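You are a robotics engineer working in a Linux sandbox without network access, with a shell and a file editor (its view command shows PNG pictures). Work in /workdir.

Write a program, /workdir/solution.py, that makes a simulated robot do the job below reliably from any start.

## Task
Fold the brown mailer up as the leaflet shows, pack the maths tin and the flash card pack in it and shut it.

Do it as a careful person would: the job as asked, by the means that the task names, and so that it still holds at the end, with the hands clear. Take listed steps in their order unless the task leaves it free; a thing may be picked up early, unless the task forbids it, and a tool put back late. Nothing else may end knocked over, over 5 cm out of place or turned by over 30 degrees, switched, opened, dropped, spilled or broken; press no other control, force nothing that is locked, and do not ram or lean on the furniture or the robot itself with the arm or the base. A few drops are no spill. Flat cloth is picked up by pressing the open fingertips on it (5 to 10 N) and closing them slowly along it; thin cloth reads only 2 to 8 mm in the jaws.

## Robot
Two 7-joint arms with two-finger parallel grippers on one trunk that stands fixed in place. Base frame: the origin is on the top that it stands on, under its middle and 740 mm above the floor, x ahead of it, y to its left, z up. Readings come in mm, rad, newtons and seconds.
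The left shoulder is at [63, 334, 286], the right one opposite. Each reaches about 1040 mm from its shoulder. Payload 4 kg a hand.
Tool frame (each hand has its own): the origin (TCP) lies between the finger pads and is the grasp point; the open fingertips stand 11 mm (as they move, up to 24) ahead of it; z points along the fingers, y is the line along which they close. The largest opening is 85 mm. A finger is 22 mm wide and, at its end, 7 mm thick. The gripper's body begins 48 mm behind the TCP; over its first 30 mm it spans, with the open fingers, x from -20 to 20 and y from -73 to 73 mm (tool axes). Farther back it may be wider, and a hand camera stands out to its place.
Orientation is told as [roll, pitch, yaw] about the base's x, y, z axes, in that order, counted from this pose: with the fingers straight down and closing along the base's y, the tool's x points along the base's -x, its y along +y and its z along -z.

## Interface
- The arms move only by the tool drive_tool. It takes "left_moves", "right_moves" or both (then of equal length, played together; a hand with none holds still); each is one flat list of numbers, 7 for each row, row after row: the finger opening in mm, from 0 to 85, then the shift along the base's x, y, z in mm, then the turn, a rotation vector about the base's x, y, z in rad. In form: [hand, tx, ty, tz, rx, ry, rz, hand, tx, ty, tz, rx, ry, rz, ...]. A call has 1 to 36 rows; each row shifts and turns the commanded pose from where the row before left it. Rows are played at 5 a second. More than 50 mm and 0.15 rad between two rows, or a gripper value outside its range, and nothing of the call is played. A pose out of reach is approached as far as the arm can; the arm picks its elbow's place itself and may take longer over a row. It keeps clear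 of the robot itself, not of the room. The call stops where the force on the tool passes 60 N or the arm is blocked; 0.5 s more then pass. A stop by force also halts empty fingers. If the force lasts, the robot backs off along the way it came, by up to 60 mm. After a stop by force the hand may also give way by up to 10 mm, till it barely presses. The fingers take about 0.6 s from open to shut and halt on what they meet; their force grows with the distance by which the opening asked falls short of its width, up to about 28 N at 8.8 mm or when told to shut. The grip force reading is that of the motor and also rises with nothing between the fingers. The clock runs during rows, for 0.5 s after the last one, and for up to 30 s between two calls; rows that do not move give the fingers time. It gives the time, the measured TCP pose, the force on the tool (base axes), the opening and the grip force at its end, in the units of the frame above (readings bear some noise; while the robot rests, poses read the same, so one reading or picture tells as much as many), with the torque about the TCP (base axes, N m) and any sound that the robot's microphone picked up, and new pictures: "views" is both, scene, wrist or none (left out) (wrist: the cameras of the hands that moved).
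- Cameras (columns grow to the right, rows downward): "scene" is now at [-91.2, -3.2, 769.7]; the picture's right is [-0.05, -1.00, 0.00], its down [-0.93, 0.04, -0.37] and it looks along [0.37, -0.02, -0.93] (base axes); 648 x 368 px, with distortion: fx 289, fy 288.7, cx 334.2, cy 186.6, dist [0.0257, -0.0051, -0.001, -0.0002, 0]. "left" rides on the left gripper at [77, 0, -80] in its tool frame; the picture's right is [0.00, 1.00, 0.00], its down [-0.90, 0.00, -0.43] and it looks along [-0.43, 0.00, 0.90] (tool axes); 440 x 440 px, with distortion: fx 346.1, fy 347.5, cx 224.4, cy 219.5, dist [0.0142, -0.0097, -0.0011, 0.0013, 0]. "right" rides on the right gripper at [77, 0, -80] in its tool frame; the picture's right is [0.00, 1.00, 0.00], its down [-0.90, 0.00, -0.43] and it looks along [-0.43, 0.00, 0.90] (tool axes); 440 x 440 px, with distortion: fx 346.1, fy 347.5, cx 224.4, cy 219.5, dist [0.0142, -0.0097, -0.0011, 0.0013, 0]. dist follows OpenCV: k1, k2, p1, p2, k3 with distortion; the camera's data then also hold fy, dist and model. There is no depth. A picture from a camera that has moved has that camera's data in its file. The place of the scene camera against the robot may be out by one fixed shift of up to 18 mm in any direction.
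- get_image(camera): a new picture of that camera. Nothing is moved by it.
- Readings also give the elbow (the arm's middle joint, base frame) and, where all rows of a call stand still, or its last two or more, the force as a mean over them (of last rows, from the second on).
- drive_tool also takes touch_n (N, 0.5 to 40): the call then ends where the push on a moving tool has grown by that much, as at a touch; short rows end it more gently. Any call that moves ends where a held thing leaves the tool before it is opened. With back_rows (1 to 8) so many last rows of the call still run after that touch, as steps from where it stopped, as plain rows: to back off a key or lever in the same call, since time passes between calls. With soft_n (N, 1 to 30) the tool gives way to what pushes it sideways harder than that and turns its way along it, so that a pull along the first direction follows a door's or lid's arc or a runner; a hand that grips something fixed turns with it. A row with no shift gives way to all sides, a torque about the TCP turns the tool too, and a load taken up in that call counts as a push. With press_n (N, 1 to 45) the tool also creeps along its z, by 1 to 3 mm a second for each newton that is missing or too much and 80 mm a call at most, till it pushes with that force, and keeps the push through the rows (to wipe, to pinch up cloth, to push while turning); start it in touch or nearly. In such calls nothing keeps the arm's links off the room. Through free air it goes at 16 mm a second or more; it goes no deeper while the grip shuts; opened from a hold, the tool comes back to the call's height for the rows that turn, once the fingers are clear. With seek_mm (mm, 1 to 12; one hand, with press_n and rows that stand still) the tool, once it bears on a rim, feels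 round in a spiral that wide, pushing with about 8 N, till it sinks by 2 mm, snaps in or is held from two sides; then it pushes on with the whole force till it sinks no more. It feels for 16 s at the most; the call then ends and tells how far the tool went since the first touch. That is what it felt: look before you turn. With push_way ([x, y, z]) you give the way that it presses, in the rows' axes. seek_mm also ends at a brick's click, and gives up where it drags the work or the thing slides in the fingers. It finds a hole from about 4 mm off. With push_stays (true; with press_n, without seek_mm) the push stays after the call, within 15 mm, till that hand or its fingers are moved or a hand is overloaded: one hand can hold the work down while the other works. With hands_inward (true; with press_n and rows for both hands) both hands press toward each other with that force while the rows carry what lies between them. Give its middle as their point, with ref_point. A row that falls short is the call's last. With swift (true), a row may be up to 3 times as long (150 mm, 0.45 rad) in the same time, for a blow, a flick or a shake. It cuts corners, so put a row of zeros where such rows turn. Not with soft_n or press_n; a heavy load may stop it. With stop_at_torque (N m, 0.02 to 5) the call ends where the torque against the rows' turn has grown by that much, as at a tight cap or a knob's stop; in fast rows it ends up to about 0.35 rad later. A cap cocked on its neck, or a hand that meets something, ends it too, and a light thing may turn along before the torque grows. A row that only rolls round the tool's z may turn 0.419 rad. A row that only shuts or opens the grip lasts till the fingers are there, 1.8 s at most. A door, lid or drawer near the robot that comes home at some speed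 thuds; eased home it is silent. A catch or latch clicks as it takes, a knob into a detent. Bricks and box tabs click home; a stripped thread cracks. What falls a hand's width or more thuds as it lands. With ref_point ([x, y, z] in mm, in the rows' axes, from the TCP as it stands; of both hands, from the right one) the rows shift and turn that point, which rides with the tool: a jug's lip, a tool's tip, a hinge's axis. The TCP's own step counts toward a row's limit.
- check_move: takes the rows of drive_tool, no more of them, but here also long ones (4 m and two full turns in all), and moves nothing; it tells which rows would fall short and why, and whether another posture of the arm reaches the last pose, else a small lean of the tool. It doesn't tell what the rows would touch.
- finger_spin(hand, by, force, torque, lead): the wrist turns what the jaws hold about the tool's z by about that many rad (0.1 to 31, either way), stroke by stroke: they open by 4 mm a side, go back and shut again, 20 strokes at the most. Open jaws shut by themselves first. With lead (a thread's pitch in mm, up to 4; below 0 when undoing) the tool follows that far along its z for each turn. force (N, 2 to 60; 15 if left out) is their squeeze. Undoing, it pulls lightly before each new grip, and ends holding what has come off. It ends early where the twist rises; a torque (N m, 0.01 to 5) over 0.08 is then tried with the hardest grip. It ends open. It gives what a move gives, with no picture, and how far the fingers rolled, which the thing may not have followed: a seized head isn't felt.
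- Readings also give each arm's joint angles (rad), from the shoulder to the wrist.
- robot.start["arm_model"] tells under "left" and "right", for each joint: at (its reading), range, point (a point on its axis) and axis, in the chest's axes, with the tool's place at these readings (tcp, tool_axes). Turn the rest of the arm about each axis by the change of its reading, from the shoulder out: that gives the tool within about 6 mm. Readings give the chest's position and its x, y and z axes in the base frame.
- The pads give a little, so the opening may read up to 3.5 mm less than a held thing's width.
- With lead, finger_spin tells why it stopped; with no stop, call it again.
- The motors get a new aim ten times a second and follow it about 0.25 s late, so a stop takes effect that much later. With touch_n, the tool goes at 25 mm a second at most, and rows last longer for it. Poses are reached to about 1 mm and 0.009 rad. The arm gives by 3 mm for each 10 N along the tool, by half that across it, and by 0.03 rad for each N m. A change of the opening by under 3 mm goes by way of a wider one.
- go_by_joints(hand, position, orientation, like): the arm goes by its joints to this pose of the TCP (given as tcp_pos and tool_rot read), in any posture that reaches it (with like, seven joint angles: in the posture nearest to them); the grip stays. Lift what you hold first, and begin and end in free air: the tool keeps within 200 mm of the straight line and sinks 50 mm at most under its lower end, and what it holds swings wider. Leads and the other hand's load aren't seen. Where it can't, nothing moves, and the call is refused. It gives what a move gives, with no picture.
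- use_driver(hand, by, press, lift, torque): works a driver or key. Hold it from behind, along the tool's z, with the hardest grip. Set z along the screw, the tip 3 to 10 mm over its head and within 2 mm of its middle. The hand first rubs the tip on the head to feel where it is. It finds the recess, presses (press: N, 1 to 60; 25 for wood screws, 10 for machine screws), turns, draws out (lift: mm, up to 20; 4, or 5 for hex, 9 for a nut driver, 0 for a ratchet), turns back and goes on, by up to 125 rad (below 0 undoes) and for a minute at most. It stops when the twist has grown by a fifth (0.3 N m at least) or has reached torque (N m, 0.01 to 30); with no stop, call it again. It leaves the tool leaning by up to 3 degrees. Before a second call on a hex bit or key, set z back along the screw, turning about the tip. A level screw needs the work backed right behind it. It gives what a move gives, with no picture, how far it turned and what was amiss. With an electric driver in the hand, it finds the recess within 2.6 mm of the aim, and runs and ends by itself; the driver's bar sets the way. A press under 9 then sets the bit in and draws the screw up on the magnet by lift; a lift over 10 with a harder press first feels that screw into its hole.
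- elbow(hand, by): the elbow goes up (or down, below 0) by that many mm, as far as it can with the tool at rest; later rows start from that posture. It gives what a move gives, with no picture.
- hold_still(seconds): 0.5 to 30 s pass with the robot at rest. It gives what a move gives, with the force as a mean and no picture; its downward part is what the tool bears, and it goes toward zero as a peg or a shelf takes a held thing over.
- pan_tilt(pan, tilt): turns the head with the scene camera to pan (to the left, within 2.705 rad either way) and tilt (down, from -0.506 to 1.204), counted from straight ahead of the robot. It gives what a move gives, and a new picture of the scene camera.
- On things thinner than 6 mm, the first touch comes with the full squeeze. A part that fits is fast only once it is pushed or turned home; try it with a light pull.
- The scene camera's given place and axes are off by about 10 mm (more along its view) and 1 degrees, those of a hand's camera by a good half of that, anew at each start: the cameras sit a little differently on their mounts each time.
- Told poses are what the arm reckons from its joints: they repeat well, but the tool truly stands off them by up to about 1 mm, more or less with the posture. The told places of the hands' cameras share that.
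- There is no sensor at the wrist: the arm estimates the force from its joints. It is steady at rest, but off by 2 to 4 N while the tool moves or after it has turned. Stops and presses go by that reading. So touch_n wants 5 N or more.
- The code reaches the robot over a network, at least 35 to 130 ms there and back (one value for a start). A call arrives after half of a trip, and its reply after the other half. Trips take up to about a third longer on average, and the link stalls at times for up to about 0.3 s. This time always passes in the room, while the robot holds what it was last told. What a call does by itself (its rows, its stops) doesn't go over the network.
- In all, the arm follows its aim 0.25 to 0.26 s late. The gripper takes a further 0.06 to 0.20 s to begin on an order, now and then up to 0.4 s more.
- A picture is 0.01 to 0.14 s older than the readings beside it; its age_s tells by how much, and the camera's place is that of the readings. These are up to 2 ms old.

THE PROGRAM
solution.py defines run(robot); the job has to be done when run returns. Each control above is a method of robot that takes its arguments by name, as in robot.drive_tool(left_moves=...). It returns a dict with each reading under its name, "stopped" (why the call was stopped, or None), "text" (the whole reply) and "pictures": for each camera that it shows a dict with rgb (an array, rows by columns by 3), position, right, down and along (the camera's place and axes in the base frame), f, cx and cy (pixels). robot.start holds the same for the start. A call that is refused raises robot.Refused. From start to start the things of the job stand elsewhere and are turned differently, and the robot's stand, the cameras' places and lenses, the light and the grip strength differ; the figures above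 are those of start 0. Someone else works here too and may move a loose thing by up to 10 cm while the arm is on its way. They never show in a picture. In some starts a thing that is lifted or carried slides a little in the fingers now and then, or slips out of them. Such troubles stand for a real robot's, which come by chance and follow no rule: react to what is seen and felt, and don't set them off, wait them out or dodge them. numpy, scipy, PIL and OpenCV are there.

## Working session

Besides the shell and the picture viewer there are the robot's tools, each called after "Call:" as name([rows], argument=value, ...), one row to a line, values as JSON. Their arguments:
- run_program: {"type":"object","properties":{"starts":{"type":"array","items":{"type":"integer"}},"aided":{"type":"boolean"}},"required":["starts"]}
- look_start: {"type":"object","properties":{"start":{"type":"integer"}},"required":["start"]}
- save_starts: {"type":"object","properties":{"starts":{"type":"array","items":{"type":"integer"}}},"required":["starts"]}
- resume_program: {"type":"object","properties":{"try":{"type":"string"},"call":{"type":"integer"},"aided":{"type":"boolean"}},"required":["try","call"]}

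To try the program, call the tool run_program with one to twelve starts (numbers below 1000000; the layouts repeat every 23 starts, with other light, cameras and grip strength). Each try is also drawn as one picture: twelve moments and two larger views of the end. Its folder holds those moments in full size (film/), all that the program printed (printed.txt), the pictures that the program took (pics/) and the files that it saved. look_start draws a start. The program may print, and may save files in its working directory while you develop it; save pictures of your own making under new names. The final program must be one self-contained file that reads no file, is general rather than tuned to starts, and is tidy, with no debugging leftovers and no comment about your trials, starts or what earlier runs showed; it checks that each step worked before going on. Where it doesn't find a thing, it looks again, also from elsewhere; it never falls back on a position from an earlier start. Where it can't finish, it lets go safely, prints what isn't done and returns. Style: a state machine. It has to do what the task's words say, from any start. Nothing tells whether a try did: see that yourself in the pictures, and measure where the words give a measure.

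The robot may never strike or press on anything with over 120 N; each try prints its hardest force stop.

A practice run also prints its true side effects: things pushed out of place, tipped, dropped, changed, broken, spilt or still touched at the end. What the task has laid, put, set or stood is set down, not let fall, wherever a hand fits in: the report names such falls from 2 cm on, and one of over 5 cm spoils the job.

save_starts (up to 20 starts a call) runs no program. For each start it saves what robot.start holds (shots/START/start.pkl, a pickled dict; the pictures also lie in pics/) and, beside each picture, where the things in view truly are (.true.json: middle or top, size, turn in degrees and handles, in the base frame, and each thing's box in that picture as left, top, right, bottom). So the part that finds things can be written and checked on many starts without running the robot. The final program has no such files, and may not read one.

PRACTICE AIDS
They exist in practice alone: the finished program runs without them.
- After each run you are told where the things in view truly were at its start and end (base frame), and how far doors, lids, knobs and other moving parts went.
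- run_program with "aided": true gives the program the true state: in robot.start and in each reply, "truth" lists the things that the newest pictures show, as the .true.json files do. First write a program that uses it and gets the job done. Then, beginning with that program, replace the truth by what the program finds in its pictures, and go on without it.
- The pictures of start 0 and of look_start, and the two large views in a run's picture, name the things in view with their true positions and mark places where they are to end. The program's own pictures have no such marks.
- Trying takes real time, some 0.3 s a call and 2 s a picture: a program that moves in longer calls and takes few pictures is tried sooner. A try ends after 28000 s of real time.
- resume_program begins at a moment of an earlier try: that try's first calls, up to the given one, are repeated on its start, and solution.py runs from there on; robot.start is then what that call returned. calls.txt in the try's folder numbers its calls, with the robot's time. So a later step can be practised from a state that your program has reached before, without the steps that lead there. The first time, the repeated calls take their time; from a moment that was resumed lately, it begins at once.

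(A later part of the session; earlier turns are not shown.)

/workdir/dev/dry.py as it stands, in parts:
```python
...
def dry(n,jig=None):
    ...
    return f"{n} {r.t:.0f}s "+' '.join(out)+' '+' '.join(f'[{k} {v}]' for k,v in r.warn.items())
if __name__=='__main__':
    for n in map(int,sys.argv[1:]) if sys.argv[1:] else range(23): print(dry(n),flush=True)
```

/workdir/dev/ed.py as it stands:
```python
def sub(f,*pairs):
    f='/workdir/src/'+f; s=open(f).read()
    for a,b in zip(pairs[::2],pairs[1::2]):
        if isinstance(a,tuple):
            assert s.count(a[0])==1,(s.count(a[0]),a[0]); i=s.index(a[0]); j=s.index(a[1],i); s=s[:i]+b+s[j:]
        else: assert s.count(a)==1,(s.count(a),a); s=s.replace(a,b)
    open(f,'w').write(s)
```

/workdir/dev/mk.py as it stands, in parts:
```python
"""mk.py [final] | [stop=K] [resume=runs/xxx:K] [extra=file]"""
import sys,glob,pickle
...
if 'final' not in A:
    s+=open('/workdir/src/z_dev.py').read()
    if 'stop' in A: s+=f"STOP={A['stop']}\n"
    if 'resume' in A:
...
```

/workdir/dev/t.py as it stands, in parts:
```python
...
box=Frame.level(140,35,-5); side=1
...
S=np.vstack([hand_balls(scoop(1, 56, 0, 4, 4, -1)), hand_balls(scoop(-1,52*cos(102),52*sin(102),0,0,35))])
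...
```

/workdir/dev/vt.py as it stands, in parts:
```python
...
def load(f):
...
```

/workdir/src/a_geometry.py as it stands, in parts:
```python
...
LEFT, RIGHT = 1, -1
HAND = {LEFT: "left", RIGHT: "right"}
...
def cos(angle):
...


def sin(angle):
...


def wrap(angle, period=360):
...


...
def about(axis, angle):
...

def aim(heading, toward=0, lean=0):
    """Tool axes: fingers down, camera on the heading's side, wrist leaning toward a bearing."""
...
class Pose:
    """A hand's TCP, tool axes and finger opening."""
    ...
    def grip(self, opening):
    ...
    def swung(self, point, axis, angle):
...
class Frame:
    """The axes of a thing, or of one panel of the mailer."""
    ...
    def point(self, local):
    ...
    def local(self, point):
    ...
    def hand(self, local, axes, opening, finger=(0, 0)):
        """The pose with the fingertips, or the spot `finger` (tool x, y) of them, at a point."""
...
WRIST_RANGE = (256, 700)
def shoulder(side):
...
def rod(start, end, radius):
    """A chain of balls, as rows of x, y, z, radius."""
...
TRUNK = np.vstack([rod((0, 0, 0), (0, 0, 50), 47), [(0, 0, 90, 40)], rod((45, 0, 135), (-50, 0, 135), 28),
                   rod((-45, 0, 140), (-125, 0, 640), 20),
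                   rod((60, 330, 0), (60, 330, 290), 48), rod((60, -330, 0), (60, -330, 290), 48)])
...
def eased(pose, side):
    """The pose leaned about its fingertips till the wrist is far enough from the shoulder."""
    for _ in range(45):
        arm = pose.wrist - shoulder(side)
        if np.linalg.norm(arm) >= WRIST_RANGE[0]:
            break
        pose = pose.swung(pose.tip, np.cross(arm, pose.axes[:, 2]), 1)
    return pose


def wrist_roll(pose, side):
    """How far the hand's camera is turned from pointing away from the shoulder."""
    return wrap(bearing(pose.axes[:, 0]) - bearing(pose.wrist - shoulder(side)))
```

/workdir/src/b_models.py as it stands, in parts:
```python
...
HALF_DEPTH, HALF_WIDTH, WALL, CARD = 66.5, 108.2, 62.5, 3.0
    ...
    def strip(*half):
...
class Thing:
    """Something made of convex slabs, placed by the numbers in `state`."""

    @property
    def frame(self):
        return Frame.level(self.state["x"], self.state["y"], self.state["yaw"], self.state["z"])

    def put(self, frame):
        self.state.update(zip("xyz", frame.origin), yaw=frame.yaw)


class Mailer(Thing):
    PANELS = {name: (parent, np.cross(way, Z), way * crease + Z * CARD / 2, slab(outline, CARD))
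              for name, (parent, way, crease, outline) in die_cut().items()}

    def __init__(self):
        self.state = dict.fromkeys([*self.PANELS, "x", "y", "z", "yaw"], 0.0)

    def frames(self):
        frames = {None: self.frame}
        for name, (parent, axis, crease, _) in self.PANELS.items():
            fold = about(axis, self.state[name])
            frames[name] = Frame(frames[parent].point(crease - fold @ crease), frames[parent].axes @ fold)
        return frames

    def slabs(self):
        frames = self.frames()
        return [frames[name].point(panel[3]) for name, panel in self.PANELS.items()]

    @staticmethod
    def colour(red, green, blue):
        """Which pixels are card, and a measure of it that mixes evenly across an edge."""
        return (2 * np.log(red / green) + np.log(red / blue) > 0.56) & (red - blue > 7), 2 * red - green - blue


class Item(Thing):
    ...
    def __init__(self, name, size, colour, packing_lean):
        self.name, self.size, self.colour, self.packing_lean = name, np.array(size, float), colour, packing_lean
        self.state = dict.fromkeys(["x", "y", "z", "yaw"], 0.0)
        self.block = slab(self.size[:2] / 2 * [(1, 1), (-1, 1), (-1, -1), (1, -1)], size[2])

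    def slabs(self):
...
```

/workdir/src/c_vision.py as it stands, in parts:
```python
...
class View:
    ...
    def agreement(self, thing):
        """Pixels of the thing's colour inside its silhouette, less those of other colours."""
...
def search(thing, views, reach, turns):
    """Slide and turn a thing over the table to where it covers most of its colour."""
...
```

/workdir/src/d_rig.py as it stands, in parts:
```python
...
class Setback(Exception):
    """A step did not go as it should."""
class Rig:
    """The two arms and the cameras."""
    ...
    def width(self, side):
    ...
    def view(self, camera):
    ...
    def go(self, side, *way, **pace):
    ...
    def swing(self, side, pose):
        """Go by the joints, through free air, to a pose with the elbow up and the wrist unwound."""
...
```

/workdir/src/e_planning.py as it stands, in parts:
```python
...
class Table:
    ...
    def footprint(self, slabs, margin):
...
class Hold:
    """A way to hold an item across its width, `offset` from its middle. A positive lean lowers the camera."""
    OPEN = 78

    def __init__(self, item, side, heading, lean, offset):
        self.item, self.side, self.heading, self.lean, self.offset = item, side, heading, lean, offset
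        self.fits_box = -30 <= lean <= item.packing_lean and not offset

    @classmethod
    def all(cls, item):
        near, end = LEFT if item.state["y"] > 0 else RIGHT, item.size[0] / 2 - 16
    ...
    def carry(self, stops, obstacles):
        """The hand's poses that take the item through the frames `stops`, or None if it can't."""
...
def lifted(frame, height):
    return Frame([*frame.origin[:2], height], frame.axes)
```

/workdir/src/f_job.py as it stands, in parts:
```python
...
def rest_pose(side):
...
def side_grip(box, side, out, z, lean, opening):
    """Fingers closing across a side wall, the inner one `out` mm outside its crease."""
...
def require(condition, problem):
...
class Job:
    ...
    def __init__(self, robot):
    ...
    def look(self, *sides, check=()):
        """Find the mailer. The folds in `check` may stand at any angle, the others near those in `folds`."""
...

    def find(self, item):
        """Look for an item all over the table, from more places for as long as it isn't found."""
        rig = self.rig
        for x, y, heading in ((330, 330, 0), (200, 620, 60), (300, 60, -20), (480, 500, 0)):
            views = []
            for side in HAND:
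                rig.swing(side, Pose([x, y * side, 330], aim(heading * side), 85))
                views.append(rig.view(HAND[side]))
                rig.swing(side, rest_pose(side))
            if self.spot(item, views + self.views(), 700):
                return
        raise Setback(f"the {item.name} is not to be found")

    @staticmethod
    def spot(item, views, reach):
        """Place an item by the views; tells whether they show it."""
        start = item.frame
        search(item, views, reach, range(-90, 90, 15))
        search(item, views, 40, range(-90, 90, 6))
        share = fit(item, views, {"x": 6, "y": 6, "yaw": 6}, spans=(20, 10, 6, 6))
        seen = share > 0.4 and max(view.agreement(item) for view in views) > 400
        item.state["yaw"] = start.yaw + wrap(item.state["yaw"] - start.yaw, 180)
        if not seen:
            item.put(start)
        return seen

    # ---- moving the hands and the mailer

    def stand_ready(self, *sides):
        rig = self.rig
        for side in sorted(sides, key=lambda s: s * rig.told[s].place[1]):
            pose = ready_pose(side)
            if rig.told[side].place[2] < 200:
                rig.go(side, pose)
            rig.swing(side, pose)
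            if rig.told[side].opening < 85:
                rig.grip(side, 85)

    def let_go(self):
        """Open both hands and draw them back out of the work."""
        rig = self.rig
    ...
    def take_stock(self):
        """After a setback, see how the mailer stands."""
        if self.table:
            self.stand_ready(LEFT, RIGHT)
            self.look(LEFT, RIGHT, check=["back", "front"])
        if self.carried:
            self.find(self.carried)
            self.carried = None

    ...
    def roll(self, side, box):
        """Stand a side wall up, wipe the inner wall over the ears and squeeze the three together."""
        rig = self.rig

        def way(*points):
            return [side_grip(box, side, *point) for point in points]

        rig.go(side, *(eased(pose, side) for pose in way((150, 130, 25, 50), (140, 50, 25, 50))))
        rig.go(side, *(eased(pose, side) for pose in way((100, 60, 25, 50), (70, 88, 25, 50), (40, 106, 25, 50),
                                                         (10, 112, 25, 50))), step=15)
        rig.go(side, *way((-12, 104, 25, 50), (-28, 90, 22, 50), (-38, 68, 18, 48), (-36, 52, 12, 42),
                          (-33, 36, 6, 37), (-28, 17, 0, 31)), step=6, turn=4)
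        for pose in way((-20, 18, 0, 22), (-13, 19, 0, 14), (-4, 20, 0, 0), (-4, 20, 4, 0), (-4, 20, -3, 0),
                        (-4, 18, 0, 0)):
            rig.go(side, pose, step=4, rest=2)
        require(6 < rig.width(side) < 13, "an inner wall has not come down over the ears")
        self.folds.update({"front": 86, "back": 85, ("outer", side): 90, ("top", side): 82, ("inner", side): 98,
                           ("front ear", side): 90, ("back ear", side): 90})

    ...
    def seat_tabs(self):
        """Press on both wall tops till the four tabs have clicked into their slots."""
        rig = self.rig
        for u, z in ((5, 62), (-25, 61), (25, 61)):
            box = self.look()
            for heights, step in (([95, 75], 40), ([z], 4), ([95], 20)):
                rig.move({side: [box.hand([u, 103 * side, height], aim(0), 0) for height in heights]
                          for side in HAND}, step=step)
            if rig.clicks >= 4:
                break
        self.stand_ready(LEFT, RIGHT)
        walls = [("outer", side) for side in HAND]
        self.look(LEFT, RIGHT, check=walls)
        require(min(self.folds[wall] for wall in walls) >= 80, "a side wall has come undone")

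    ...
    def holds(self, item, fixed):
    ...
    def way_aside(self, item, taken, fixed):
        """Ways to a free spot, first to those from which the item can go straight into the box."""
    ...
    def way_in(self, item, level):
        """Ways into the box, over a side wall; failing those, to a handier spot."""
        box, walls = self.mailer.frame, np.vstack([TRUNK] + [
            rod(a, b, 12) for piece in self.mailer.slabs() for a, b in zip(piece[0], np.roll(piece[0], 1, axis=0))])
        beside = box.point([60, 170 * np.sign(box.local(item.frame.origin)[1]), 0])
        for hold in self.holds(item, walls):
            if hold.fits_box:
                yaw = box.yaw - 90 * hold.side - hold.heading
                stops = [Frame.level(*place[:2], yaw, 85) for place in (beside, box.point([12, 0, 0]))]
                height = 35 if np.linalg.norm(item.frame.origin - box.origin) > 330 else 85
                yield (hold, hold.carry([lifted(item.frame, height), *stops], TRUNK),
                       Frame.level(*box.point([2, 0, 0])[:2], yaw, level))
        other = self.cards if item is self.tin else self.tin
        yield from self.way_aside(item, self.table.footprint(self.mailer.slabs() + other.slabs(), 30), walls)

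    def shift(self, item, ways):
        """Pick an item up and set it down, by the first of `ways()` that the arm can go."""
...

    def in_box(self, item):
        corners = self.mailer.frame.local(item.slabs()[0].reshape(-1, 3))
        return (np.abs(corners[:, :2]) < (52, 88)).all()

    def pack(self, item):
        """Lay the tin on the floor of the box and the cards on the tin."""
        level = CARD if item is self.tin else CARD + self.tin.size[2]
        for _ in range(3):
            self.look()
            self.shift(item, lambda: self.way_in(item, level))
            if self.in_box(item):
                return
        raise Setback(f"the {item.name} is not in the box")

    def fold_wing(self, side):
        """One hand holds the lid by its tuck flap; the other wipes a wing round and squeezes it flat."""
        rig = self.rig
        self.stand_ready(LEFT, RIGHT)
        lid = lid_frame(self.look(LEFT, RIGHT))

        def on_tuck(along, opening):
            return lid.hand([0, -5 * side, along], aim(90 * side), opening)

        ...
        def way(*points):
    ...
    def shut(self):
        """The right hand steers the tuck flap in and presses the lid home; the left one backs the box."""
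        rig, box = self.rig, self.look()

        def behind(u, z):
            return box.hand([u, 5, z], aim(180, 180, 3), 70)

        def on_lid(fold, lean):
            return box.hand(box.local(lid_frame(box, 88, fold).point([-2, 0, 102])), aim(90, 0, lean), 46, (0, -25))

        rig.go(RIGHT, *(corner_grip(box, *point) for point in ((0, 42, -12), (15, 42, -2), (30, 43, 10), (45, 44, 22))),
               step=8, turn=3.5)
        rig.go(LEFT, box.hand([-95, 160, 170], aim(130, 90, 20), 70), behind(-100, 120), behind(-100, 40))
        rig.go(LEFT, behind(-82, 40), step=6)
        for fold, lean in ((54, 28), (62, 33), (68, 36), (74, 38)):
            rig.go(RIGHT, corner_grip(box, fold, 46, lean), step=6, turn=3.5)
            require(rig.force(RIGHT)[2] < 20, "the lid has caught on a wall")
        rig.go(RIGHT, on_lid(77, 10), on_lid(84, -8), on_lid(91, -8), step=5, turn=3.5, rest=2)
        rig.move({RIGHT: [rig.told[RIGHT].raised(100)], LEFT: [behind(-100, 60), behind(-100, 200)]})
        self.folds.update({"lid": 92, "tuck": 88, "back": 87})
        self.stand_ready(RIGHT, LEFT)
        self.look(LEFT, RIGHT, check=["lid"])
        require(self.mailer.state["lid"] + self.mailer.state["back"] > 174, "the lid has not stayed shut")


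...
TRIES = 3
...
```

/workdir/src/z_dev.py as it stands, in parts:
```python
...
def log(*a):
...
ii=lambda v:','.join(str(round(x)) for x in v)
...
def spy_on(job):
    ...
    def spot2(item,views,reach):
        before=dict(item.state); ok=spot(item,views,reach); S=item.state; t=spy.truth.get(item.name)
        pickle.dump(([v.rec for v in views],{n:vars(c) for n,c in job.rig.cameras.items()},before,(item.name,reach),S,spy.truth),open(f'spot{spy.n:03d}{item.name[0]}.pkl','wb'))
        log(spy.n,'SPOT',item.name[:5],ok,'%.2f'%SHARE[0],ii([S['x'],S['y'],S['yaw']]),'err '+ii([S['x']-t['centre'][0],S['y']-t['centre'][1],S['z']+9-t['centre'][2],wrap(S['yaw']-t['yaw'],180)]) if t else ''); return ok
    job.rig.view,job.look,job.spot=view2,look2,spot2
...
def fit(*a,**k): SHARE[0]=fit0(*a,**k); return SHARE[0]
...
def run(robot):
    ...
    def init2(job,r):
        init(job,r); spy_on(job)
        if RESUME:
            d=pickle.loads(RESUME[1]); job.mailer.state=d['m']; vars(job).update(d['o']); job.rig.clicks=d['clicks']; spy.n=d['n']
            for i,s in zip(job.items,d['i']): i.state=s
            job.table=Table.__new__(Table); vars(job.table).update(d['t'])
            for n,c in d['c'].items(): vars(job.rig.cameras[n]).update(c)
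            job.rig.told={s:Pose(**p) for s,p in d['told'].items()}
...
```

```bash
cd /workdir; for d in runs/04[35]_*; do echo "# $d"; awk '/== 10/,/== 11/' $d/log.txt | grep -E 'LOOK|seat_tabs' | python3 -c "
import sys,re
o=[]
for l in sys.stdin:
    if 'LOOK' in l: o.append('\n '+re.search(r'err \S+',l).group(0)+' '+' '.join(k+v for k,v in re.findall(r'([ti][LR])=\d+/(\d+)',l)))
    else:
        m=re.findall(r'p \S+,(\d+) F \S+,(\S+)',l); o.append('|'+' '.join(a+':'+b for a,b in m)+' C'*l.count('click'))
print(''.join(o).strip('\n'))
"; done; grep -n -i -B1 -A12 'seat\|click' dev/proto/*.py | head -60
```

```text
# runs/043_start0
 err 0,-1,0 tL74 iL105 tR77 iR102|98:-1 101:-5|90:13 91:2 C C|118:-1 122:-5
 err 0,-2,0 tL80 iL99 tR79 iR100|98:-1 102:-3|90:16 91:6 C C|119:1 122:-5
 err 0,0,0 tL80 iL99 tR81 iR98
# runs/043_start2
 err 0,-2,0 tL73 iL106 tR75 iR104|97:1 100:-1|90:17 91:10 C C|118:-3 120:-2 C C
 err -1,-1,0 tL80 iL99 tR80 iR99
# runs/043_start8
 err -1,-3,0 tL74 iL105 tR79 iR100|98:-4 100:-3|90:8 91:6 C C C C|118:-5 121:-5
 err -1,-2,0 tL80 iL99 tR80 iR99
# runs/045_start10
 err 1,-1,-1 tL73 iL106 tR74 iR105|97:4 100:1|90:20 91:12|117:3 120:0 C C
 err 1,-1,-1 tL80 iL99 tR79 iR101|97:3 100:1|90:24 91:17 C C|117:3 120:-1
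 err 0,-2,-1 tL81 iL99 tR80 iR99
# runs/045_start11
 err 0,-2,0 tL74 iL105 tR77 iR102|96:0 98:2|90:18 90:19 C C C C|117:-2 119:2
 err -1,-2,0 tL81 iL99 tR80 iR99
# runs/045_start13
 err 0,-3,0 tL74 iL105 tR77 iR102|97:0 100:0|90:16 90:6 C C C C|118:0 121:-2
 err 0,-1,0 tL80 iL99 tR80 iR99
# runs/045_start17
 err 0,-1,0 tL74 iL105 tR78 iR101|97:-1 97:-2|90:16 90:16 C C C C|117:-1 118:0
 err -2,0,0 tL80 iL99 tR80 iR99
# runs/045_start21
 err 0,0,0 tL70 iL109 tR77 iR102|99:0 101:5|91:14 91:12|119:-1 122:4 C C
 err -1,-1,0 tL69 iL109 tR80 iR99|99:-1 101:6|91:13 90:14|119:-1 121:4
 err 0,2,-1 tL69 iL109 tR80 iR99|99:-1 101:5|91:14 90:15|119:-2 122:4
 err -1,0,-1 tL70 iL109 tR80 iR99
# runs/045_start9
 err 1,-4,0 tL72 iL108 tR74 iR105|99:-3 101:0|90:5 91:9|119:-4 121:-2
 err 0,-4,0 tL78 iL102 tR77 iR102|99:-3 101:0|89:8 91:11 C C C C|119:-5 121:-1
 err 0,0,0 tL80 iL99 tR80 iR99
dev/proto/exp.py-56-    g.go(**{h:[g.cmd[h].grip(35)]*3+[g.cmd[h].grip(35).moved([0,0,90])] for h in g.cmd}); show(g,'done',('scene','left','right'))
dev/proto/exp.py:57:def s_seat(g):
dev/proto/exp.py-58-    B=locate(g); T=lambda s,z:B.tip([5,s*103,z],down(0),0)
dev/proto/exp.py-59-    for z in (90,69,66,64,62,60,80):
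dev/proto/exp.py-60-        g.go(left=T(1,z),right=T(-1,z),step=10); show(g,z); log('      ',{k:v for k,v in g.r.items() if not k.startswith(('left','right','chest','head','text','pict','truth'))})
dev/proto/exp.py-61-    log(g.r['text'])
dev/proto/exp.py-62-    p,R=look_pose(B.pt([170,-60,170]),B.pt([0,60,20]),[0,0,-1]); g.go(left=B.tip([50,220,200],down(0),85),right=[Pose(p,R,85).moved([0,0,60]),Pose(p,R,85)]); show(g,'look',('scene','right'))
dev/proto/exp.py-63-def shift(g,h,I,D,L,dz=0):
dev/proto/exp.py-64-    G=lambda F,z,w:F.tip([0,0,z+11*cs(L)[1]],lean(0,0,L),w); go=lambda way,**k:g.go(**{h:way},**k)
dev/proto/exp.py-65-    c=G(I,3,54); go([G(I,130,75),c.grip(75)]+[c.grip(40)]*4); show(g,'got'); c=c.grip(40)
dev/proto/exp.py-66-    K=carried(c,I,D).moved([0,0,dz]); go([c.moved([10,0,110]),K.moved([10,0,100]),K]+[K.grip(66)]*3+[K.moved([0,0,120]).grip(66)],step=25); show(g,'put')
dev/proto/exp.py-67-def s_pack(g):
dev/proto/exp.py-68-    B=locate(g); C=B.pt([3,0,0])[:2]
dev/proto/exp.py-69-    g.go(right=Pose([400,-150,250],down(0),75))
--
dev/proto/exp.py-94-    for i in range(3): g.robot.hold_still(seconds=30); show(g,'later')
dev/proto/exp.py:95:STAGES=[s_front,s_back,s_back2,s_right,s_swap,s_left,s_press,s_roll1,s_roll2,s_seat,s_pack,s_wing1,s_wing2,s_tuck,s_shut]
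dev/proto/exp.py-96-def run(robot):
dev/proto/exp.py-97-    g=Rig(robot)
dev/proto/exp.py-98-    for i,f in enumerate(STAGES):
dev/proto/exp.py-99-        if i>TO: break
dev/proto/exp.py-100-        if i<FROM and not DRY:
dev/proto/exp.py-101-            for h in g.cmd: g.cmd[h].w=0 if g.cmd[h].w<14 else g.cmd[h].w
dev/proto/exp.py-102-            continue
dev/proto/exp.py-103-        try: f(g)
dev/proto/exp.py-104-        except Halt: return
dev/proto/exp.py-105-        log('==',i,f.__name__,'ends at call',g.n)
```

```bash
cd /workdir; cat > dev/t2.py <<'E'
import pickle,glob,re,numpy as np,sys
c=lambda a:np.cos(np.radians(a)); s=lambda a:np.sin(np.radians(a))
for d in sorted(glob.glob(sys.argv[1])):
    t=open(d+'/log.txt').read(); t=t[t.index('== 9'):t.index('== 11')] if '== 11' in t else t; print(d[5:],end=': ')
    for n in re.findall(r'(\d+) LOOK',t):
        T=pickle.load(open(f'{d}/look{int(n):03d}.pkl','rb'))[-1]
        for h,H in ('right','L'),('left','R'):
            try: o,tp,i=(T[f'brown mailer {h} {k}']['now'] for k in ('outer wall','wall top','inner wall'))
            except KeyError: continue
            if o>60: print(f'{H} {o:.1f} {63*c(o)+6.8*c(o+tp)+60*c(o+tp+i):.1f},{63*s(o)+6.8*s(o+tp)+60*s(o+tp+i):.1f}',end=' ')
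        print('|',end=' ')
    print()
E
python3 dev/t2.py 'runs/04[35]_*'; grep -h 'roll:107' runs/045_start11/log.txt | tail -7 | sed 's/ q [-0-9,]*//g'
```

```text
043_start0: R 89.8 -6.3,4.6 | L 89.7 -7.4,4.9 R 89.9 -7.5,4.5 | L 89.6 -7.4,4.2 R 89.9 -7.4,4.3 | L 89.6 -7.5,4.2 R 89.6 -7.4,4.1 | 
043_start2: R 89.8 -6.2,4.8 | L 89.8 -7.4,5.0 R 90.0 -7.5,4.7 | L 89.6 -7.5,4.2 R 90.0 -7.4,4.2 | 
043_start8: R 89.7 -6.3,4.4 | L 89.7 -7.5,4.9 R 90.0 -7.4,4.3 | L 89.6 -7.4,4.2 R 89.9 -7.4,4.2 | 
045_start10: R 89.8 -6.3,4.9 | L 90.0 -7.4,5.0 R 89.9 -7.5,4.9 | L 90.0 -7.4,4.2 R 90.0 -7.4,4.3 | L 90.0 -7.4,4.1 R 89.6 -7.4,4.2 | 
045_start11: R 89.8 -6.2,4.8 | L 89.7 -7.5,4.9 R 89.9 -7.4,4.6 | L 89.6 -7.4,4.2 R 90.0 -7.5,4.2 | 
045_start13: R 89.8 -6.3,4.6 | L 89.7 -7.5,4.9 R 89.9 -7.5,4.6 | L 89.6 -7.4,4.2 R 89.6 -7.5,4.2 | 
045_start17: R 89.8 -6.3,4.6 | L 89.7 -7.4,4.9 R 89.9 -7.5,4.4 | L 89.6 -7.4,4.2 R 90.0 -7.4,4.2 | 
045_start21: R 89.8 -6.3,4.6 | L 89.9 -7.4,5.3 R 90.0 -7.5,4.5 | L 89.9 -7.6,5.4 R 90.0 -7.4,4.2 | L 89.9 -7.7,5.4 R 90.0 -7.5,4.2 | L 89.8 -7.6,5.4 R 89.9 -7.5,4.2 | 
045_start9: R 89.8 -6.2,4.9 | L 89.8 -7.5,5.2 R 89.9 -7.5,4.9 | L 89.6 -7.4,4.5 R 89.9 -7.5,4.5 | L 89.6 -7.5,4.2 R 89.9 -7.4,4.2 | 
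168 . 341.4 dr roll:1075 l p 256,105,39 F -1,0,2 w 31.3 
169 . 342.5 dr roll:1079 l p 257,109,40 F -2,-1,-1 w 23.9 
170 . 343.7 dr roll:1079 l p 258,112,41 F -1,-1,0 w 17.6 
171 . 344.9 dr roll:1079 l p 259,114,41 F -1,0,1 w 9.2 
172 . 346.6 dr roll:1079 l p 259,116,41 F -2,-1,-1 w 10.5 
173 . 347.9 dr roll:1079 l p 259,112,43 F 0,4,2 w 9.7 
174 . 349.1 dr roll:1079 l p 259,114,41 F 0,0,1 w 9.2 
```

```bash
cd /workdir; python3 - <<'E'
import sys; sys.path.insert(0,'dev')
from ed import sub
sub('a_geometry.py',('''    """The pose leaned about its fingertips till''','''def wrist_roll'''),'''    """The pose leaned about its fingertips till the wrist is at a good distance from the shoulder."""
    for _ in range(45):
        arm = pose.wrist - shoulder(side)
        lack = np.clip(np.linalg.norm(arm), *WRIST_RANGE) - np.linalg.norm(arm)
        if not lack:
            break
        pose = pose.swung(pose.tip, np.cross(arm, pose.axes[:, 2]), np.sign(lack))
    return pose


''')
sub('f_job.py',('''        for pose in way((-20, 18, 0, 22)''','''        require(6 < rig.width(side) < 13'''),'''        # Sinking as they close, the fingers draw the tabs down into their slots.
        for pose in way((-20, 14, 0, 22), (-13, 11, 0, 14), (-4, 7, 0, 0)):
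            rig.go(side, pose, step=3, rest=2)
''','''        rig.go(LEFT, box.hand([-95, 160, 170], aim(130, 90, 20), 70), behind(-100, 120), behind(-100, 40))
''','''        rig.go(LEFT, *(box.hand([-20, 230, 170], aim(heading), 70) for heading in (20, -60, -130)),
               box.hand([-95, 110, 170], aim(-160), 70), behind(-100, 130), behind(-100, 40))
''')
E
cd dev; python3 dry.py 21 9; cd ..;python3 dev/mk.py resume=045_start21:8
```

```text
21 535s m(250,-328,180)r16>300,-360,-120 f(307,299,122)l8>280,320,180 m(300,-360,-120)r8>box f(280,320,180)l8>box [shut:1303 hands 4]
9 480s f(74,208,-142)r8>180,320,0 m(177,-522,64)l-46>180,-260,60 2s m(180,-260,60)l0>box f(180,320,0)r8>box [raise_side:1056 wristr 238] [raise_side:1057 wristr 238] [roll:1076 wristr 246] [roll:1076 wristl 246] [shut:1303 hands 4]
call 156
```

Call:
resume_program(try="045_start21", call=156, aided=true)

```text
start 21: the program ran to its end; ended at 567 s after 124 calls; force stops 0; side effects: none; picture: runs/046_start21/film.png
truly, at the start (base frame, mm): brown mailer middle [236.0, -24.0, 2.0], turned 117.0 degrees; maths tin middle [250.0, -328.0, 9.0], turned 180.0 degrees; brown mailer inside top [232.0, -26.0, 3.0], turned 117.0 degrees; flash card pack middle [307.0, 299.0, 9.0], turned 122.0 degrees; brown mailer left inner wall middle [330.0, -211.0, 2.0], turned to 0.0 degrees (shut 90.0, open 0.0); brown mailer left front ear middle [383.0, -101.0, 2.0], turned to -0.0 degrees (shut 90.0, open 0.0); brown mailer right front ear middle [262.0, 139.0, 2.0], turned to -0.0 degrees (shut 90.0, open 0.0); brown mailer left wall top middle [315.0, -181.0, 2.0], turned to 0.0 degrees (shut 90.0, open 0.0); brown mailer front wall middle [323.0, 20.0, 2.0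], turned to 0.0 degrees (shut 90.0, open 0.0); brown mailer left outer wall middle [299.0, -149.0, 2.0], turned to 0.0 degrees (shut 90.0, open 0.0); brown mailer right outer wall middle [173.0, 100.0, 2.0], turned to 0.0 degrees (shut 90.0, open 0.0); brown mailer right wall top middle [157.0, 132.0, 2.0], turned to 0.0 degrees (shut 90.0, open 0.0); brown mailer right inner wall middle [142.0, 162.0, 2.0], turned to 0.0 degrees (shut 90.0, open 0.0); brown mailer left back ear middle [210.0, -188.0, 2.0], turned to 0.0 degrees (shut 90.0, open 0.0)
truly, at the end (base frame, mm): brown mailer middle [230.0, 3.0, 2.0], turned 55.0 degrees; brown mailer right wall top middle [291.0, 88.0, 65.0], turned to 85.2 degrees (shut 90.0, open 0.0); brown mailer right outer wall middle [293.0, 91.0, 33.0], turned to 89.6 degrees (shut 90.0, open 0.0); brown mailer right front ear middle [323.0, 65.0, 35.0], turned to 89.6 degrees (shut 90.0, open 0.0); brown mailer right inner wall middle [289.0, 85.0, 34.0], turned to 94.1 degrees (shut 90.0, open 0.0); brown mailer right lid wing middle [282.0, 78.0, 43.0], turned to 103.1 degrees (shut 90.0, open 0.0); brown mailer front wall middle [287.0, -38.0, 33.0], turned to 84.3 degrees (shut 90.0, open 0.0); brown mailer tuck flap middle [281.0, -34.0, 40.0], turned to 88.4 degrees (shut 90.0, open 0.0); brown mailer left front ear middle [201.0, -106.0, 35.0], turned to 89.5 degrees (shut 90.0, open 0.0); brown mailer left wall top middle [169.0, -83.0, 65.0], turned to 82.5 degrees (shut 90.0, open 0.0); brown mailer lid middle [227.0, 4.0, 66.0], turned to 89.9 degrees (shut 90.0, open 0.0); brown mailer left lid wing middle [176.0, -72.0, 43.0], turned to 101.3 degrees (shut 90.0, open 0.0); brown mailer left inner wall middle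 [171.0, -80.0, 34.0], turned to 96.8 degrees (shut 90.0, open 0.0); brown mailer left outer wall middle [167.0, -86.0, 33.0], turned to 89.6 degrees (shut 90.0, open 0.0); brown mailer back wall middle [175.0, 42.0, 33.0], turned to 88.4 degrees (shut 90.0, open 0.0)
truly, parts that move: brown mailer left inner wall turns from 90 (shut) to 0 (open) degrees: 0 at the start, 0 to 98.5 on the way, 96.8 at the end; brown mailer left front ear turns from 90 (shut) to 0 (open) degrees: -0 at the start, -0 to 150.5 on the way, 89.5 at the end; brown mailer right front ear turns from 90 (shut) to 0 (open) degrees: -0 at the start, -0 to 152.1 on the way, 89.6 at the end; brown mailer left wall top turns from 90 (shut) to 0 (open) degrees: 0 at the start, 0 to 98.3 on the way, 82.5 at the end; brown mailer front wall turns from 90 (shut) to 0 (open) degrees: 0 at the start, 0 to 91.2 on the way, 84.3 at the end; brown mailer left outer wall turns from 90 (shut) to 0 (open) degrees: 0 at the start, 0 to 90 on the way, 89.6 at the end; brown mailer right outer wall turns from 90 (shut) to 0 (open) degrees: 0 at the start, 0 to 90 on the way, 89.6 at the end; brown mailer right wall top turns from 90 (shut) to 0 (open) degrees: 0 at the start, 0 to 98.5 on the way, 85.2 at the end
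The mailer is folded, packed and shut.
```

```bash
cd /workdir; python3 dev/t2.py 'runs/046_*'; grep -E 'roll:|seat|shut:' runs/046*/log.txt | grep -v MOVED | cut -c1-170
```

```text
046_start21: R 89.9 -6.3,4.0 | L 89.6 -7.4,4.0 R 89.6 -7.4,4.0 | L 89.6 -7.4,3.6 R 89.6 -7.4,4.0 | 
165 . 326.4 dr roll:1073 r p 301,-279,59 F 0,4,4 w 50.4 q -26,32,-13,136,-33,29,60 
166 . 329.4 dr roll:1074 r p 267,-153,120 F 0,5,5 w 50.4 q -5,18,-20,139,-41,30,37 
167 . 334.0 dr roll:1076 r p 255,-101,42 F 1,6,6 w 31.2 q 60,30,14,134,-23,18,-10 
168 . 335.4 dr roll:1080 r p 255,-104,40 F -1,7,10 w 25.3 q 59,30,13,134,-24,17,-10 
169 . 337.3 dr roll:1080 r p 256,-107,40 F 0,4,19 w 18.5 q 58,30,13,135,-24,17,-9 
170 . 339.3 dr roll:1080 r p 257,-109,34 F -2,7,15 w 9.2 q 58,31,12,135,-24,16,-9 click, click
177 . 350.2 dr roll:1073 l p 302,282,57 F 3,-4,0 w 50.4 q -30,34,-19,135,-25,28,52 
178 . 353.2 dr roll:1074 l p 269,156,119 F 3,-3,-1 w 50.4 q -11,20,-28,138,-35,29,32 
179 . 358.4 dr roll:1076 l p 255,104,39 F 2,-7,-1 w 31.9 q 57,30,10,134,-19,17,-14 
180 . 359.8 dr roll:1080 l p 256,106,40 F 2,-7,6 w 25.5 q 56,30,10,134,-19,17,-14 
181 . 361.7 dr roll:1080 l p 257,110,40 F 3,-4,14 w 18.5 q 55,30,10,135,-19,17,-13 
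182 . 363.1 dr roll:1080 l p 258,112,36 F 2,-3,21 w 9.2 q 55,30,10,135,-19,16,-13 click, click
== 10 seat the tabs from call 183 t 366.2
185 . 367.6 dr seat_tabs:1122 l p 262,108,97 F 3,-5,-1 w 0.0 q 61,21,18,131,-12,30,-19 r p 207,-89,101 F -1,5,4 w 0.0 q 88,20,36,134,-22,31,-48 
186 . 369.0 dr seat_tabs:1122 l p 261,107,90 F 0,-4,12 w 0.0 q 61,22,17,131,-13,28,-19 r p 208,-90,91 F -1,4,11 w 0.0 q 85,22,34,135,-25,29,-46 
187 . 370.0 dr seat_tabs:1122 l p 262,108,118 F 2,-5,-1 w 0.0 q 63,17,19,129,-10,35,-21 r p 208,-90,122 F 0,5,5 w 0.0 q 91,17,39,133,-18,35,-53 
265 . 531.5 dr shut:1295 r p 254,-12,156 F 1,3,7 w 44.4 q 7,32,-48,113,2,46,3 
266 . 539.3 dr shut:1297 l p 170,95,160 F 1,3,0 w 70.4 q 4,24,-79,131,34,49,103 
267 . 540.8 dr shut:1297 l p 148,68,57 F 0,3,-1 w 70.4 q 36,36,-51,138,64,33,76 
268 . 542.0 dr shut:1299 l p 164,58,57 F 0,2,0 w 70.4 q 34,37,-51,135,63,34,80 
269 . 543.4 dr shut:1301 r p 262,-18,137 F 0,1,5 w 51.9 q 2,38,-49,112,1,45,9 
270 . 544.6 dr shut:1301 r p 268,-22,122 F 1,2,7 w 46.9 q -2,44,-50,112,0,45,13 
271 . 545.8 dr shut:1301 r p 271,-24,111 F 2,1,6 w 47.3 q -3,47,-50,111,0,45,15 
272 . 546.8 dr shut:1301 r p 272,-26,99 F 3,3,7 w 47.3 q -5,50,-50,111,0,44,17 
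273 . 551.2 dr shut:1303 r p 273,-26,94 F 1,3,4 w 46.0 q 47,29,-20,117,28,40,-32 
274 . 553.2 dr shut:1304 l p 148,68,217 F 0,3,-1 w 70.4 q 0,21,-91,123,28,59,110 r p 272,-26,193 F 0,6,4 w 46.0 q 42,19,-25,109,19,56,-22 
```

```bash
cd /workdir; for s in 11 17; do echo "# $s"; awk '/== 11/,/== 12/' runs/045_start$s/log.txt | grep -E 'shift|SPOT|MOVED|==' | sed 's/ q [-0-9,]*//g' | cut -c1-150; done; grep -H MOVED runs/045*/log.txt | grep -v -E 'shift|slide|fold_wing|shut|let_go|fold_tuck' | cut -c6-; for s in 9 10 13 21; do grep -H -E 'MOVED shift:119[18]' runs/045_start$s/log.txt | cut -c6-; done
```

```text
# 11
== 11 pack the maths tin from call 186 t 368.4
193 SPOT maths True 0.83 300,-400,-90 err 0,2,0,0
194 MOVED shift:1191 maths 300,-402,9,90,0 > 291,-345,8,90,0
194 . 385.6 dr shift:1191 r p 300,-403,27 F 2,-2,7 w 44.1 
198 MOVED let_go:829 maths 291,-345,8,90,0 > 282,-345,8,86,0
213 SPOT maths True 0.96 280,-346,-94 err -1,-1,0,0
== 11 pack the maths tin from call 213 t 415.0
219 SPOT maths True 0.95 282,-344,-94 err 1,1,0,0
220 . 427.8 dr shift:1191 l p 282,-341,25 F -1,-1,0 w 54.0 
221 MOVED shift:1193 maths 282,-345,8,86,0 > 240,6,94,75,0
221 . 433.7 dr shift:1193 l p 242,10,111 F 0,-3,-2 w 54.0 
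222 MOVED shift:1196 maths 240,6,94,75,0 > 231,8,24,75,0
222 . 435.1 dr shift:1196 l p 232,12,41 F 0,0,-1 w 54.0 
223 MOVED shift:1197 maths 231,8,24,75,0 > 231,8,12,75,0
223 . 436.4 dr shift:1197 l p 232,12,29 F 0,-1,0 w 54.0 
224 . 437.8 dr shift:1199 l p 232,12,29 F 0,-1,0 w 68.5 
225 . 439.6 dr shift:1200 l p 232,13,149 F -1,0,-1 w 68.5 
226 SPOT maths True 0.94 232,9,-105 err 1,1,0,0
== 12 pack the flash cards from call 227 t 440.9
# 17
== 11 pack the maths tin from call 186 t 362.7
193 SPOT maths True 0.81 200,-519,-180 err -3,1,0,0
194 . 377.5 dr shift:1191 r p 203,-519,26 F 3,-3,3 w 54.0 
195 MOVED shift:1193 maths 203,-520,9,-180,0 > 208,-499,9,-172,0
195 . 379.7 dr shift:1193 r p 218,-425,74 F 3,-4,0 w 40.1 
195 !! shift:1193 stopped in row 9 (right hand): the held thing left the tool; t
214 SPOT maths True 1.00 205,-501,-171 err -3,-2,0,1
== 11 pack the maths tin from call 214 t 410.0
220 SPOT maths True 0.82 204,-500,-172 err -4,-1,0,0
221 . 419.9 dr shift:1191 r p 208,-498,27 F -1,-3,1 w 54.0 
222 MOVED shift:1193 maths 208,-499,9,-172,0 > 244,-199,43,-180,0
222 . 424.5 dr shift:1193 r p 245,-199,62 F 3,-4,0 w 54.0 
223 MOVED shift:1196 maths 244,-199,43,-180,0 > 244,-199,20,-180,0
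223 . 425.4 dr shift:1196 r p 246,-199,39 F 2,-3,-1 w 54.0 
224 MOVED shift:1197 maths 244,-199,20,-180,0 > 245,-199,9,-180,0
224 . 426.6 dr shift:1197 r p 246,-199,27 F 2,-4,2 w 54.0 
225 . 427.9 dr shift:1199 r p 246,-199,26 F 3,-5,1 w 68.4 
226 . 429.7 dr shift:1200 r p 246,-199,147 F 2,-4,1 w 68.4 
227 SPOT maths True 1.00 244,-199,180 err -1,0,0,0
234 SPOT maths True 0.83 242,-199,-180 err -3,0,0,0
235 . 438.7 dr shift:1191 r p 244,-199,26 F 0,-5,0 w 54.0 
236 MOVED shift:1193 maths 245,-199,9,-180,0 > 241,10,93,-105,0
236 . 445.1 dr shift:1193 r p 241,10,110 F 2,-3,-1 w 54.0 
237 MOVED shift:1196 maths 241,10,93,-105,0 > 231,12,23,-105,0
237 . 446.4 dr shift:1196 r p 231,12,40 F 2,-4,0 w 54.0 
238 MOVED shift:1197 maths 231,12,23,-105,0 > 230,13,12,-105,0
238 . 447.6 dr shift:1197 r p 231,12,29 F 1,-2,-2 w 54.0 
239 . 449.1 dr shift:1199 r p 231,12,29 F 1,-2,-1 w 68.4 
240 . 450.9 dr shift:1200 r p 231,12,149 F 2,-3,-2 w 68.4 
241 SPOT maths True 0.80 230,11,-105 err -1,-2,0,0
== 12 pack the flash cards from call 242 t 452.6
045_start13/log.txt:283 MOVED stand_ready:815 maths 236,1,12,-126,0 > 291,-19,12,-126,0
045_start13/log.txt:283 MOVED stand_ready:815 flash 203,19,31,-126,89 > 260,-1,31,-126,89
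045_start9/log.txt:231 MOVED shift:1191 maths 196,-503,8,119,0 > 194,-504,9,119,0
045_start10/log.txt:200 MOVED shift:1191 maths 221,580,9,180,0 > 221,578,9,179,0
045_start21/log.txt:217 MOVED shift:1191 maths 283,-339,9,-180,0 > 283,-340,9,180,0
```

```bash
cd /workdir; python3 - <<'E'
import sys; sys.path.insert(0,'dev')
from ed import sub
sub('b_models.py',('''    @property
    def frame(self):
        return Frame.level(self.state''','''class Mailer'''),'''    def __init__(self, folds=()):
        self.state = dict.fromkeys(["x", "y", "z", "yaw", "pitch", "roll", *folds], 0.0)

    @property
    def frame(self):
        state = self.state
        return Frame([state[key] for key in "xyz"],
                     about(Z, state["yaw"]) @ about(Y, state["pitch"]) @ about(X, state["roll"]))

    def put(self, frame):
        """Lay the thing level at a frame."""
        self.state.update(zip("xyz", frame.origin), yaw=frame.yaw, pitch=0.0, roll=0.0)


''','''        self.state = dict.fromkeys([*self.PANELS, "x", "y", "z", "yaw"], 0.0)
''','''        super().__init__(self.PANELS)
''','''        self.name, self.size, self.colour, self.packing_lean = name, np.array(size, float), colour, packing_lean
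        self.state = dict.fromkeys(["x", "y", "z", "yaw"], 0.0)
''','''        super().__init__()
        self.name, self.size, self.colour, self.packing_lean = name, np.array(size, float), colour, packing_lean
''','''    @staticmethod
    def colour(red''','''    def balls(self, radius):
        """Balls along the edges of the panels."""
        balls = np.vstack([rod(a, b, 15) for face, _ in self.slabs() for a, b in zip(face, np.roll(face, 1, axis=0))])
        balls[:, 3] = radius
        return balls

    @staticmethod
    def colour(red''')
sub('e_planning.py','OPEN = 78','OPEN = 74')
sub('f_job.py',('''    def find(self, item):''','''    # ---- moving the hands'''),'''    def find(self, item):
        """Look for an item all over the table, from more places for as long as it isn't found."""
        rig, views = self.rig, []
        for side in HAND:
            rig.swing(side, rest_pose(side))
        for places in ([(330, 330, 0), (300, 70, 0)], [(200, 620, 60)], [(480, 500, 0), (330, 230, 20)]):
            for side in HAND:
                for x, y, heading in places:
                    rig.swing(side, Pose([x, y * side, 330], aim(heading * side), 85))
                    views.append(rig.view(HAND[side]))
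                rig.swing(side, rest_pose(side))
            item.put(lifted(item.frame, 0))
            if self.spot(item, views + self.views(), 700):
                return
        raise Setback(f"the {item.name} is not to be found")

    def spot(self, item, views, reach):
        """Place an item by the views; tells whether they show it."""
        before = dict(item.state)

        def settle(start, **play):
            item.state.update(start)
            search(item, views, 40, range(-30, 31, 6))
            share = fit(item, views, {"x": 6, "y": 6, "yaw": 6, **play}, spans=(20, 10, 6, 6))
            return sum(view.agreement(item) for view in views), share, dict(item.state)

        search(item, views, reach, [0] if item.state["pitch"] else range(-90, 90, 15))
        rough = dict(item.state)
        fits = [settle(rough)]
        if len(views) > 2 and self.folds["inner", LEFT] and self.beyond_box(item) < 90:
            # It may have fallen into the box, or lean on a wall.
            fits += [settle({**rough, "z": z, "pitch": pitch}, z=15, pitch=15, roll=10)
                     for z, pitch in ((12, 0), (32, 25), (32, -25), (45, 50), (45, -50), (65, 0))]
        _, share, item.state = max(fits, key=lambda found: found[0])
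        seen = share > 0.4 and max(view.agreement(item) for view in views) > 400
        if not seen:
            item.state = before
        return seen

    def beyond_box(self, item):
        """How far the item's middle lies outside the walls."""
        return (np.abs(self.mailer.frame.local(item.frame.origin)[:2]) - (HALF_DEPTH, HALF_WIDTH)).max()

''',('''        box, walls = self.mailer.frame, np.vstack([TRUNK] + [''','''        other = self.cards if item is self.tin else self.tin
        yield'''),'''        box, beyond = self.mailer.frame, self.beyond_box(item)
        walls = np.vstack([TRUNK, self.mailer.balls(np.clip(beyond / 8 - 10, -10, 12))])
        side = np.sign(box.local(item.frame.origin)[1])
        route = [box.point([u, v * side, 85]) for u, v in ((60, 190), (8, 110), (8, 0)) if v < max(beyond + 110, 1)]
        for hold in self.holds(item, walls):
            if hold.fits_box:
                yaw = box.yaw - 90 * hold.side - hold.heading
                stops = [lifted(item.frame, 35 if beyond > 220 else 85), *(Frame(place, about(Z, yaw)) for place in route)]
                if beyond > 80 or abs(wrap(yaw - item.frame.yaw)) < 90:
                    yield hold, hold.carry(stops, TRUNK), Frame(box.point([2, 0, level]), about(Z, yaw))
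''','''        yield from self.way_aside(item, self.table.footprint(self.mailer.slabs() + other.slabs(), 30), walls)
''','''        if beyond > 0:
            yield from self.way_aside(item, self.table.footprint(self.mailer.slabs() + other.slabs(), 30), walls)
''',('''    def in_box(self, item):''','''    def fold_wing'''),'''    def in_box(self, item):
        """Whether the item is inside, clear of where the lid's flaps go."""
        corners = self.mailer.frame.local(item.slabs()[0].reshape(-1, 3))
        return (corners > (-70, -92, -9)).all() and (corners < (55, 92, 60)).all()

    def pack(self, item):
        """Lay the tin on the floor of the box and the cards on the tin."""
        level = CARD if item is self.tin else CARD + self.tin.size[2]
        for _ in range(3):
            self.look()
            if not self.in_box(item) or any(way for _, way, _ in self.way_in(item, level)):
                self.shift(item, lambda: self.way_in(item, level))
            if self.in_box(item):
                return
        raise Setback(f"the {item.name} is not in the box")

''',('''        for u, z in ((5, 62), (-25, 61), (25, 61)):''','''        self.stand_ready(LEFT, RIGHT)
        walls'''),'''        for again in range(3):
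            box = self.look()
            if again:
                rig.move({side: [side_grip(box, side, *point) for point in (
                    (-20, 90, 0, 32), (-20, 16, 0, 32), (-4, 11, 0, 0), (-4, 11, 0, 0), (-4, 7, 0, 0), (-4, 7, 0, 0),
                    (-20, 16, 0, 32), (-20, 16, 0, 32), (-20, 90, 0, 32))] for side in HAND}, step=8)
            for heights, step in (([95, 75], 40), ([62], 4), ([95], 20)):
                rig.move({side: [box.hand([5, 103 * side, height], aim(0), 0) for height in heights]
                          for side in HAND}, step=step)
            if rig.clicks >= 4:
                break
''')
sub('e_planning.py','''    return Frame([*frame.origin[:2], height], frame.axes)''','''    return Frame.level(*frame.origin[:2], frame.yaw, height)''')
sub('z_dev.py',"ii([S['x'],S['y'],S['yaw']]),'err '+ii([S['x']-t['centre'][0],S['y']-t['centre'][1],S['z']+9-t['centre'][2],wrap(S['yaw']-t['yaw'],180)]) if t",
"ii(S.values()),'err '+ii([*(item.frame.point([0,0,9])-t['centre']),wrap(S['yaw']-t['yaw'],180)])+' tilt %d'%t['tilt'] if t",
"job.mailer.state=d['m']","job.mailer.state.update(d['m'])","i.state=s","i.state.update(s)")
E
cat > dev/jig.py <<'E'
from dry import *
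import multiprocessing
def one(a):
    n,seed=a; rng=np.random.default_rng(seed*100+n); note=[]
    def jig(j):
        it=j.items[rng.integers(2)]; other=j.items[it is j.tin]
        def move():
            f=it.frame
            for _ in range(50):
                it.put(Frame.level(*(f.origin+rng.uniform(40,100)*about(Z,rng.uniform(0,360))@X)[:2],f.yaw+rng.uniform(-10,10))); c=it.slabs()[0][0]
                if c[:,0].max()<j.table.edge and np.linalg.norm(it.frame.point(np.outer([-1,-.5,0,.5,1],X)*(it.size[0]/2-25)),axis=1).min()>80 and not (j.table.footprint(it.slabs(),0)&j.table.footprint(j.mailer.slabs()+other.slabs(),10)).any(): return
            it.put(f)
        if seed%2: move()
        else:
            pack=j.pack
            def p2(i):
                j.look()
                if i is it: move()
                pack(i)
            j.pack=p2
        return True
    return dry(n,jig)
if __name__=='__main__':
    with multiprocessing.Pool(2) as p:
        for r in p.imap_unordered(one,[(n,s) for s in range(int(sys.argv[1]),int(sys.argv[2])) for n in range(23)]): print(r,flush=True)
E
cd dev; export OMP_NUM_THREADS=1 OPENBLAS_NUM_THREADS=1; time python3 jig.py 0 8 > jig.txt; grep -c . jig.txt; grep FAIL jig.txt | cut -c1-250; grep -o ' [0-9]*s ' jig.txt | awk '$1+0<60' | sort -n | uniq -c | tr '\n' ' '
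```

```text
184
9 0s FAIL make room no hand can move the flash card pack ['177,-522,0,64,0,0', '100,279,0,-149,0,0'] 
17 47s m(172,-207,-49)r-46>300,360,-60 m(300,360,-60)l8>box FAIL pack the flash cards no hand can move the flash card pack ['232,9,3,-105,0,0', '10,383,0,28,0,0'] 
10 0s FAIL make room no hand can move the maths tin ['-39,-205,0,154,0,0', '218,460,0,-151,0,0'] 
12 0s FAIL make room no hand can move the maths tin ['11,-229,0,0,0,0', '339,395,0,94,0,0'] 
9 0s FAIL make room no hand can move the flash card pack ['177,-522,0,64,0,0', '-2,213,0,-150,0,0'] 
      4  0s       17  2s       25  3s       18  4s        4  5s        1  47s        6  53s        1  54s        1  55s        1  57s  
real	5m58.363s
user	11m49.428s
sys	0m1.012s
```

```bash
cd /workdir; cat > dev/x_drop.py <<'E'
DROPS={40:[150,95,50,5],42:[115,70]}
go0=Rig.go
def go1(self,side,*way,**k):
    D=DROPS.get(round(way[0].opening))
    if k.get('laden') and len(way)>5 and D and abs(way[-1].place[1])<60:
        v=D.pop(0); i=next(i for i,p in enumerate(way) if np.linalg.norm((p.place-way[-1].place)[:2])<=v)
        go0(self,side,*way[:i+1],**k); log('DROP',v); go0(self,side,way[i].grip(64),rest=4); raise Setback('forced drop')
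    return go0(self,side,*way,**k)
Rig.go=go1; TRIES=7
E
python3 dev/mk.py resume=046_start21:11 stop=12 extra=dev/x_drop.py; sed -n '190,194p' runs/046_start21/calls.txt | cut -c1-100; head -3 runs/046_start21/calls.txt | cut -c1-100
```

```text
call 194
190 379.9 s drive_tool
191 383.1 s go_by_joints
192 383.2 s get_image
193 383.3 s get_image
194 383.4 s get_image
1 8.0 s go_by_joints
2 16.2 s go_by_joints
3 17.5 s pan_tilt
```

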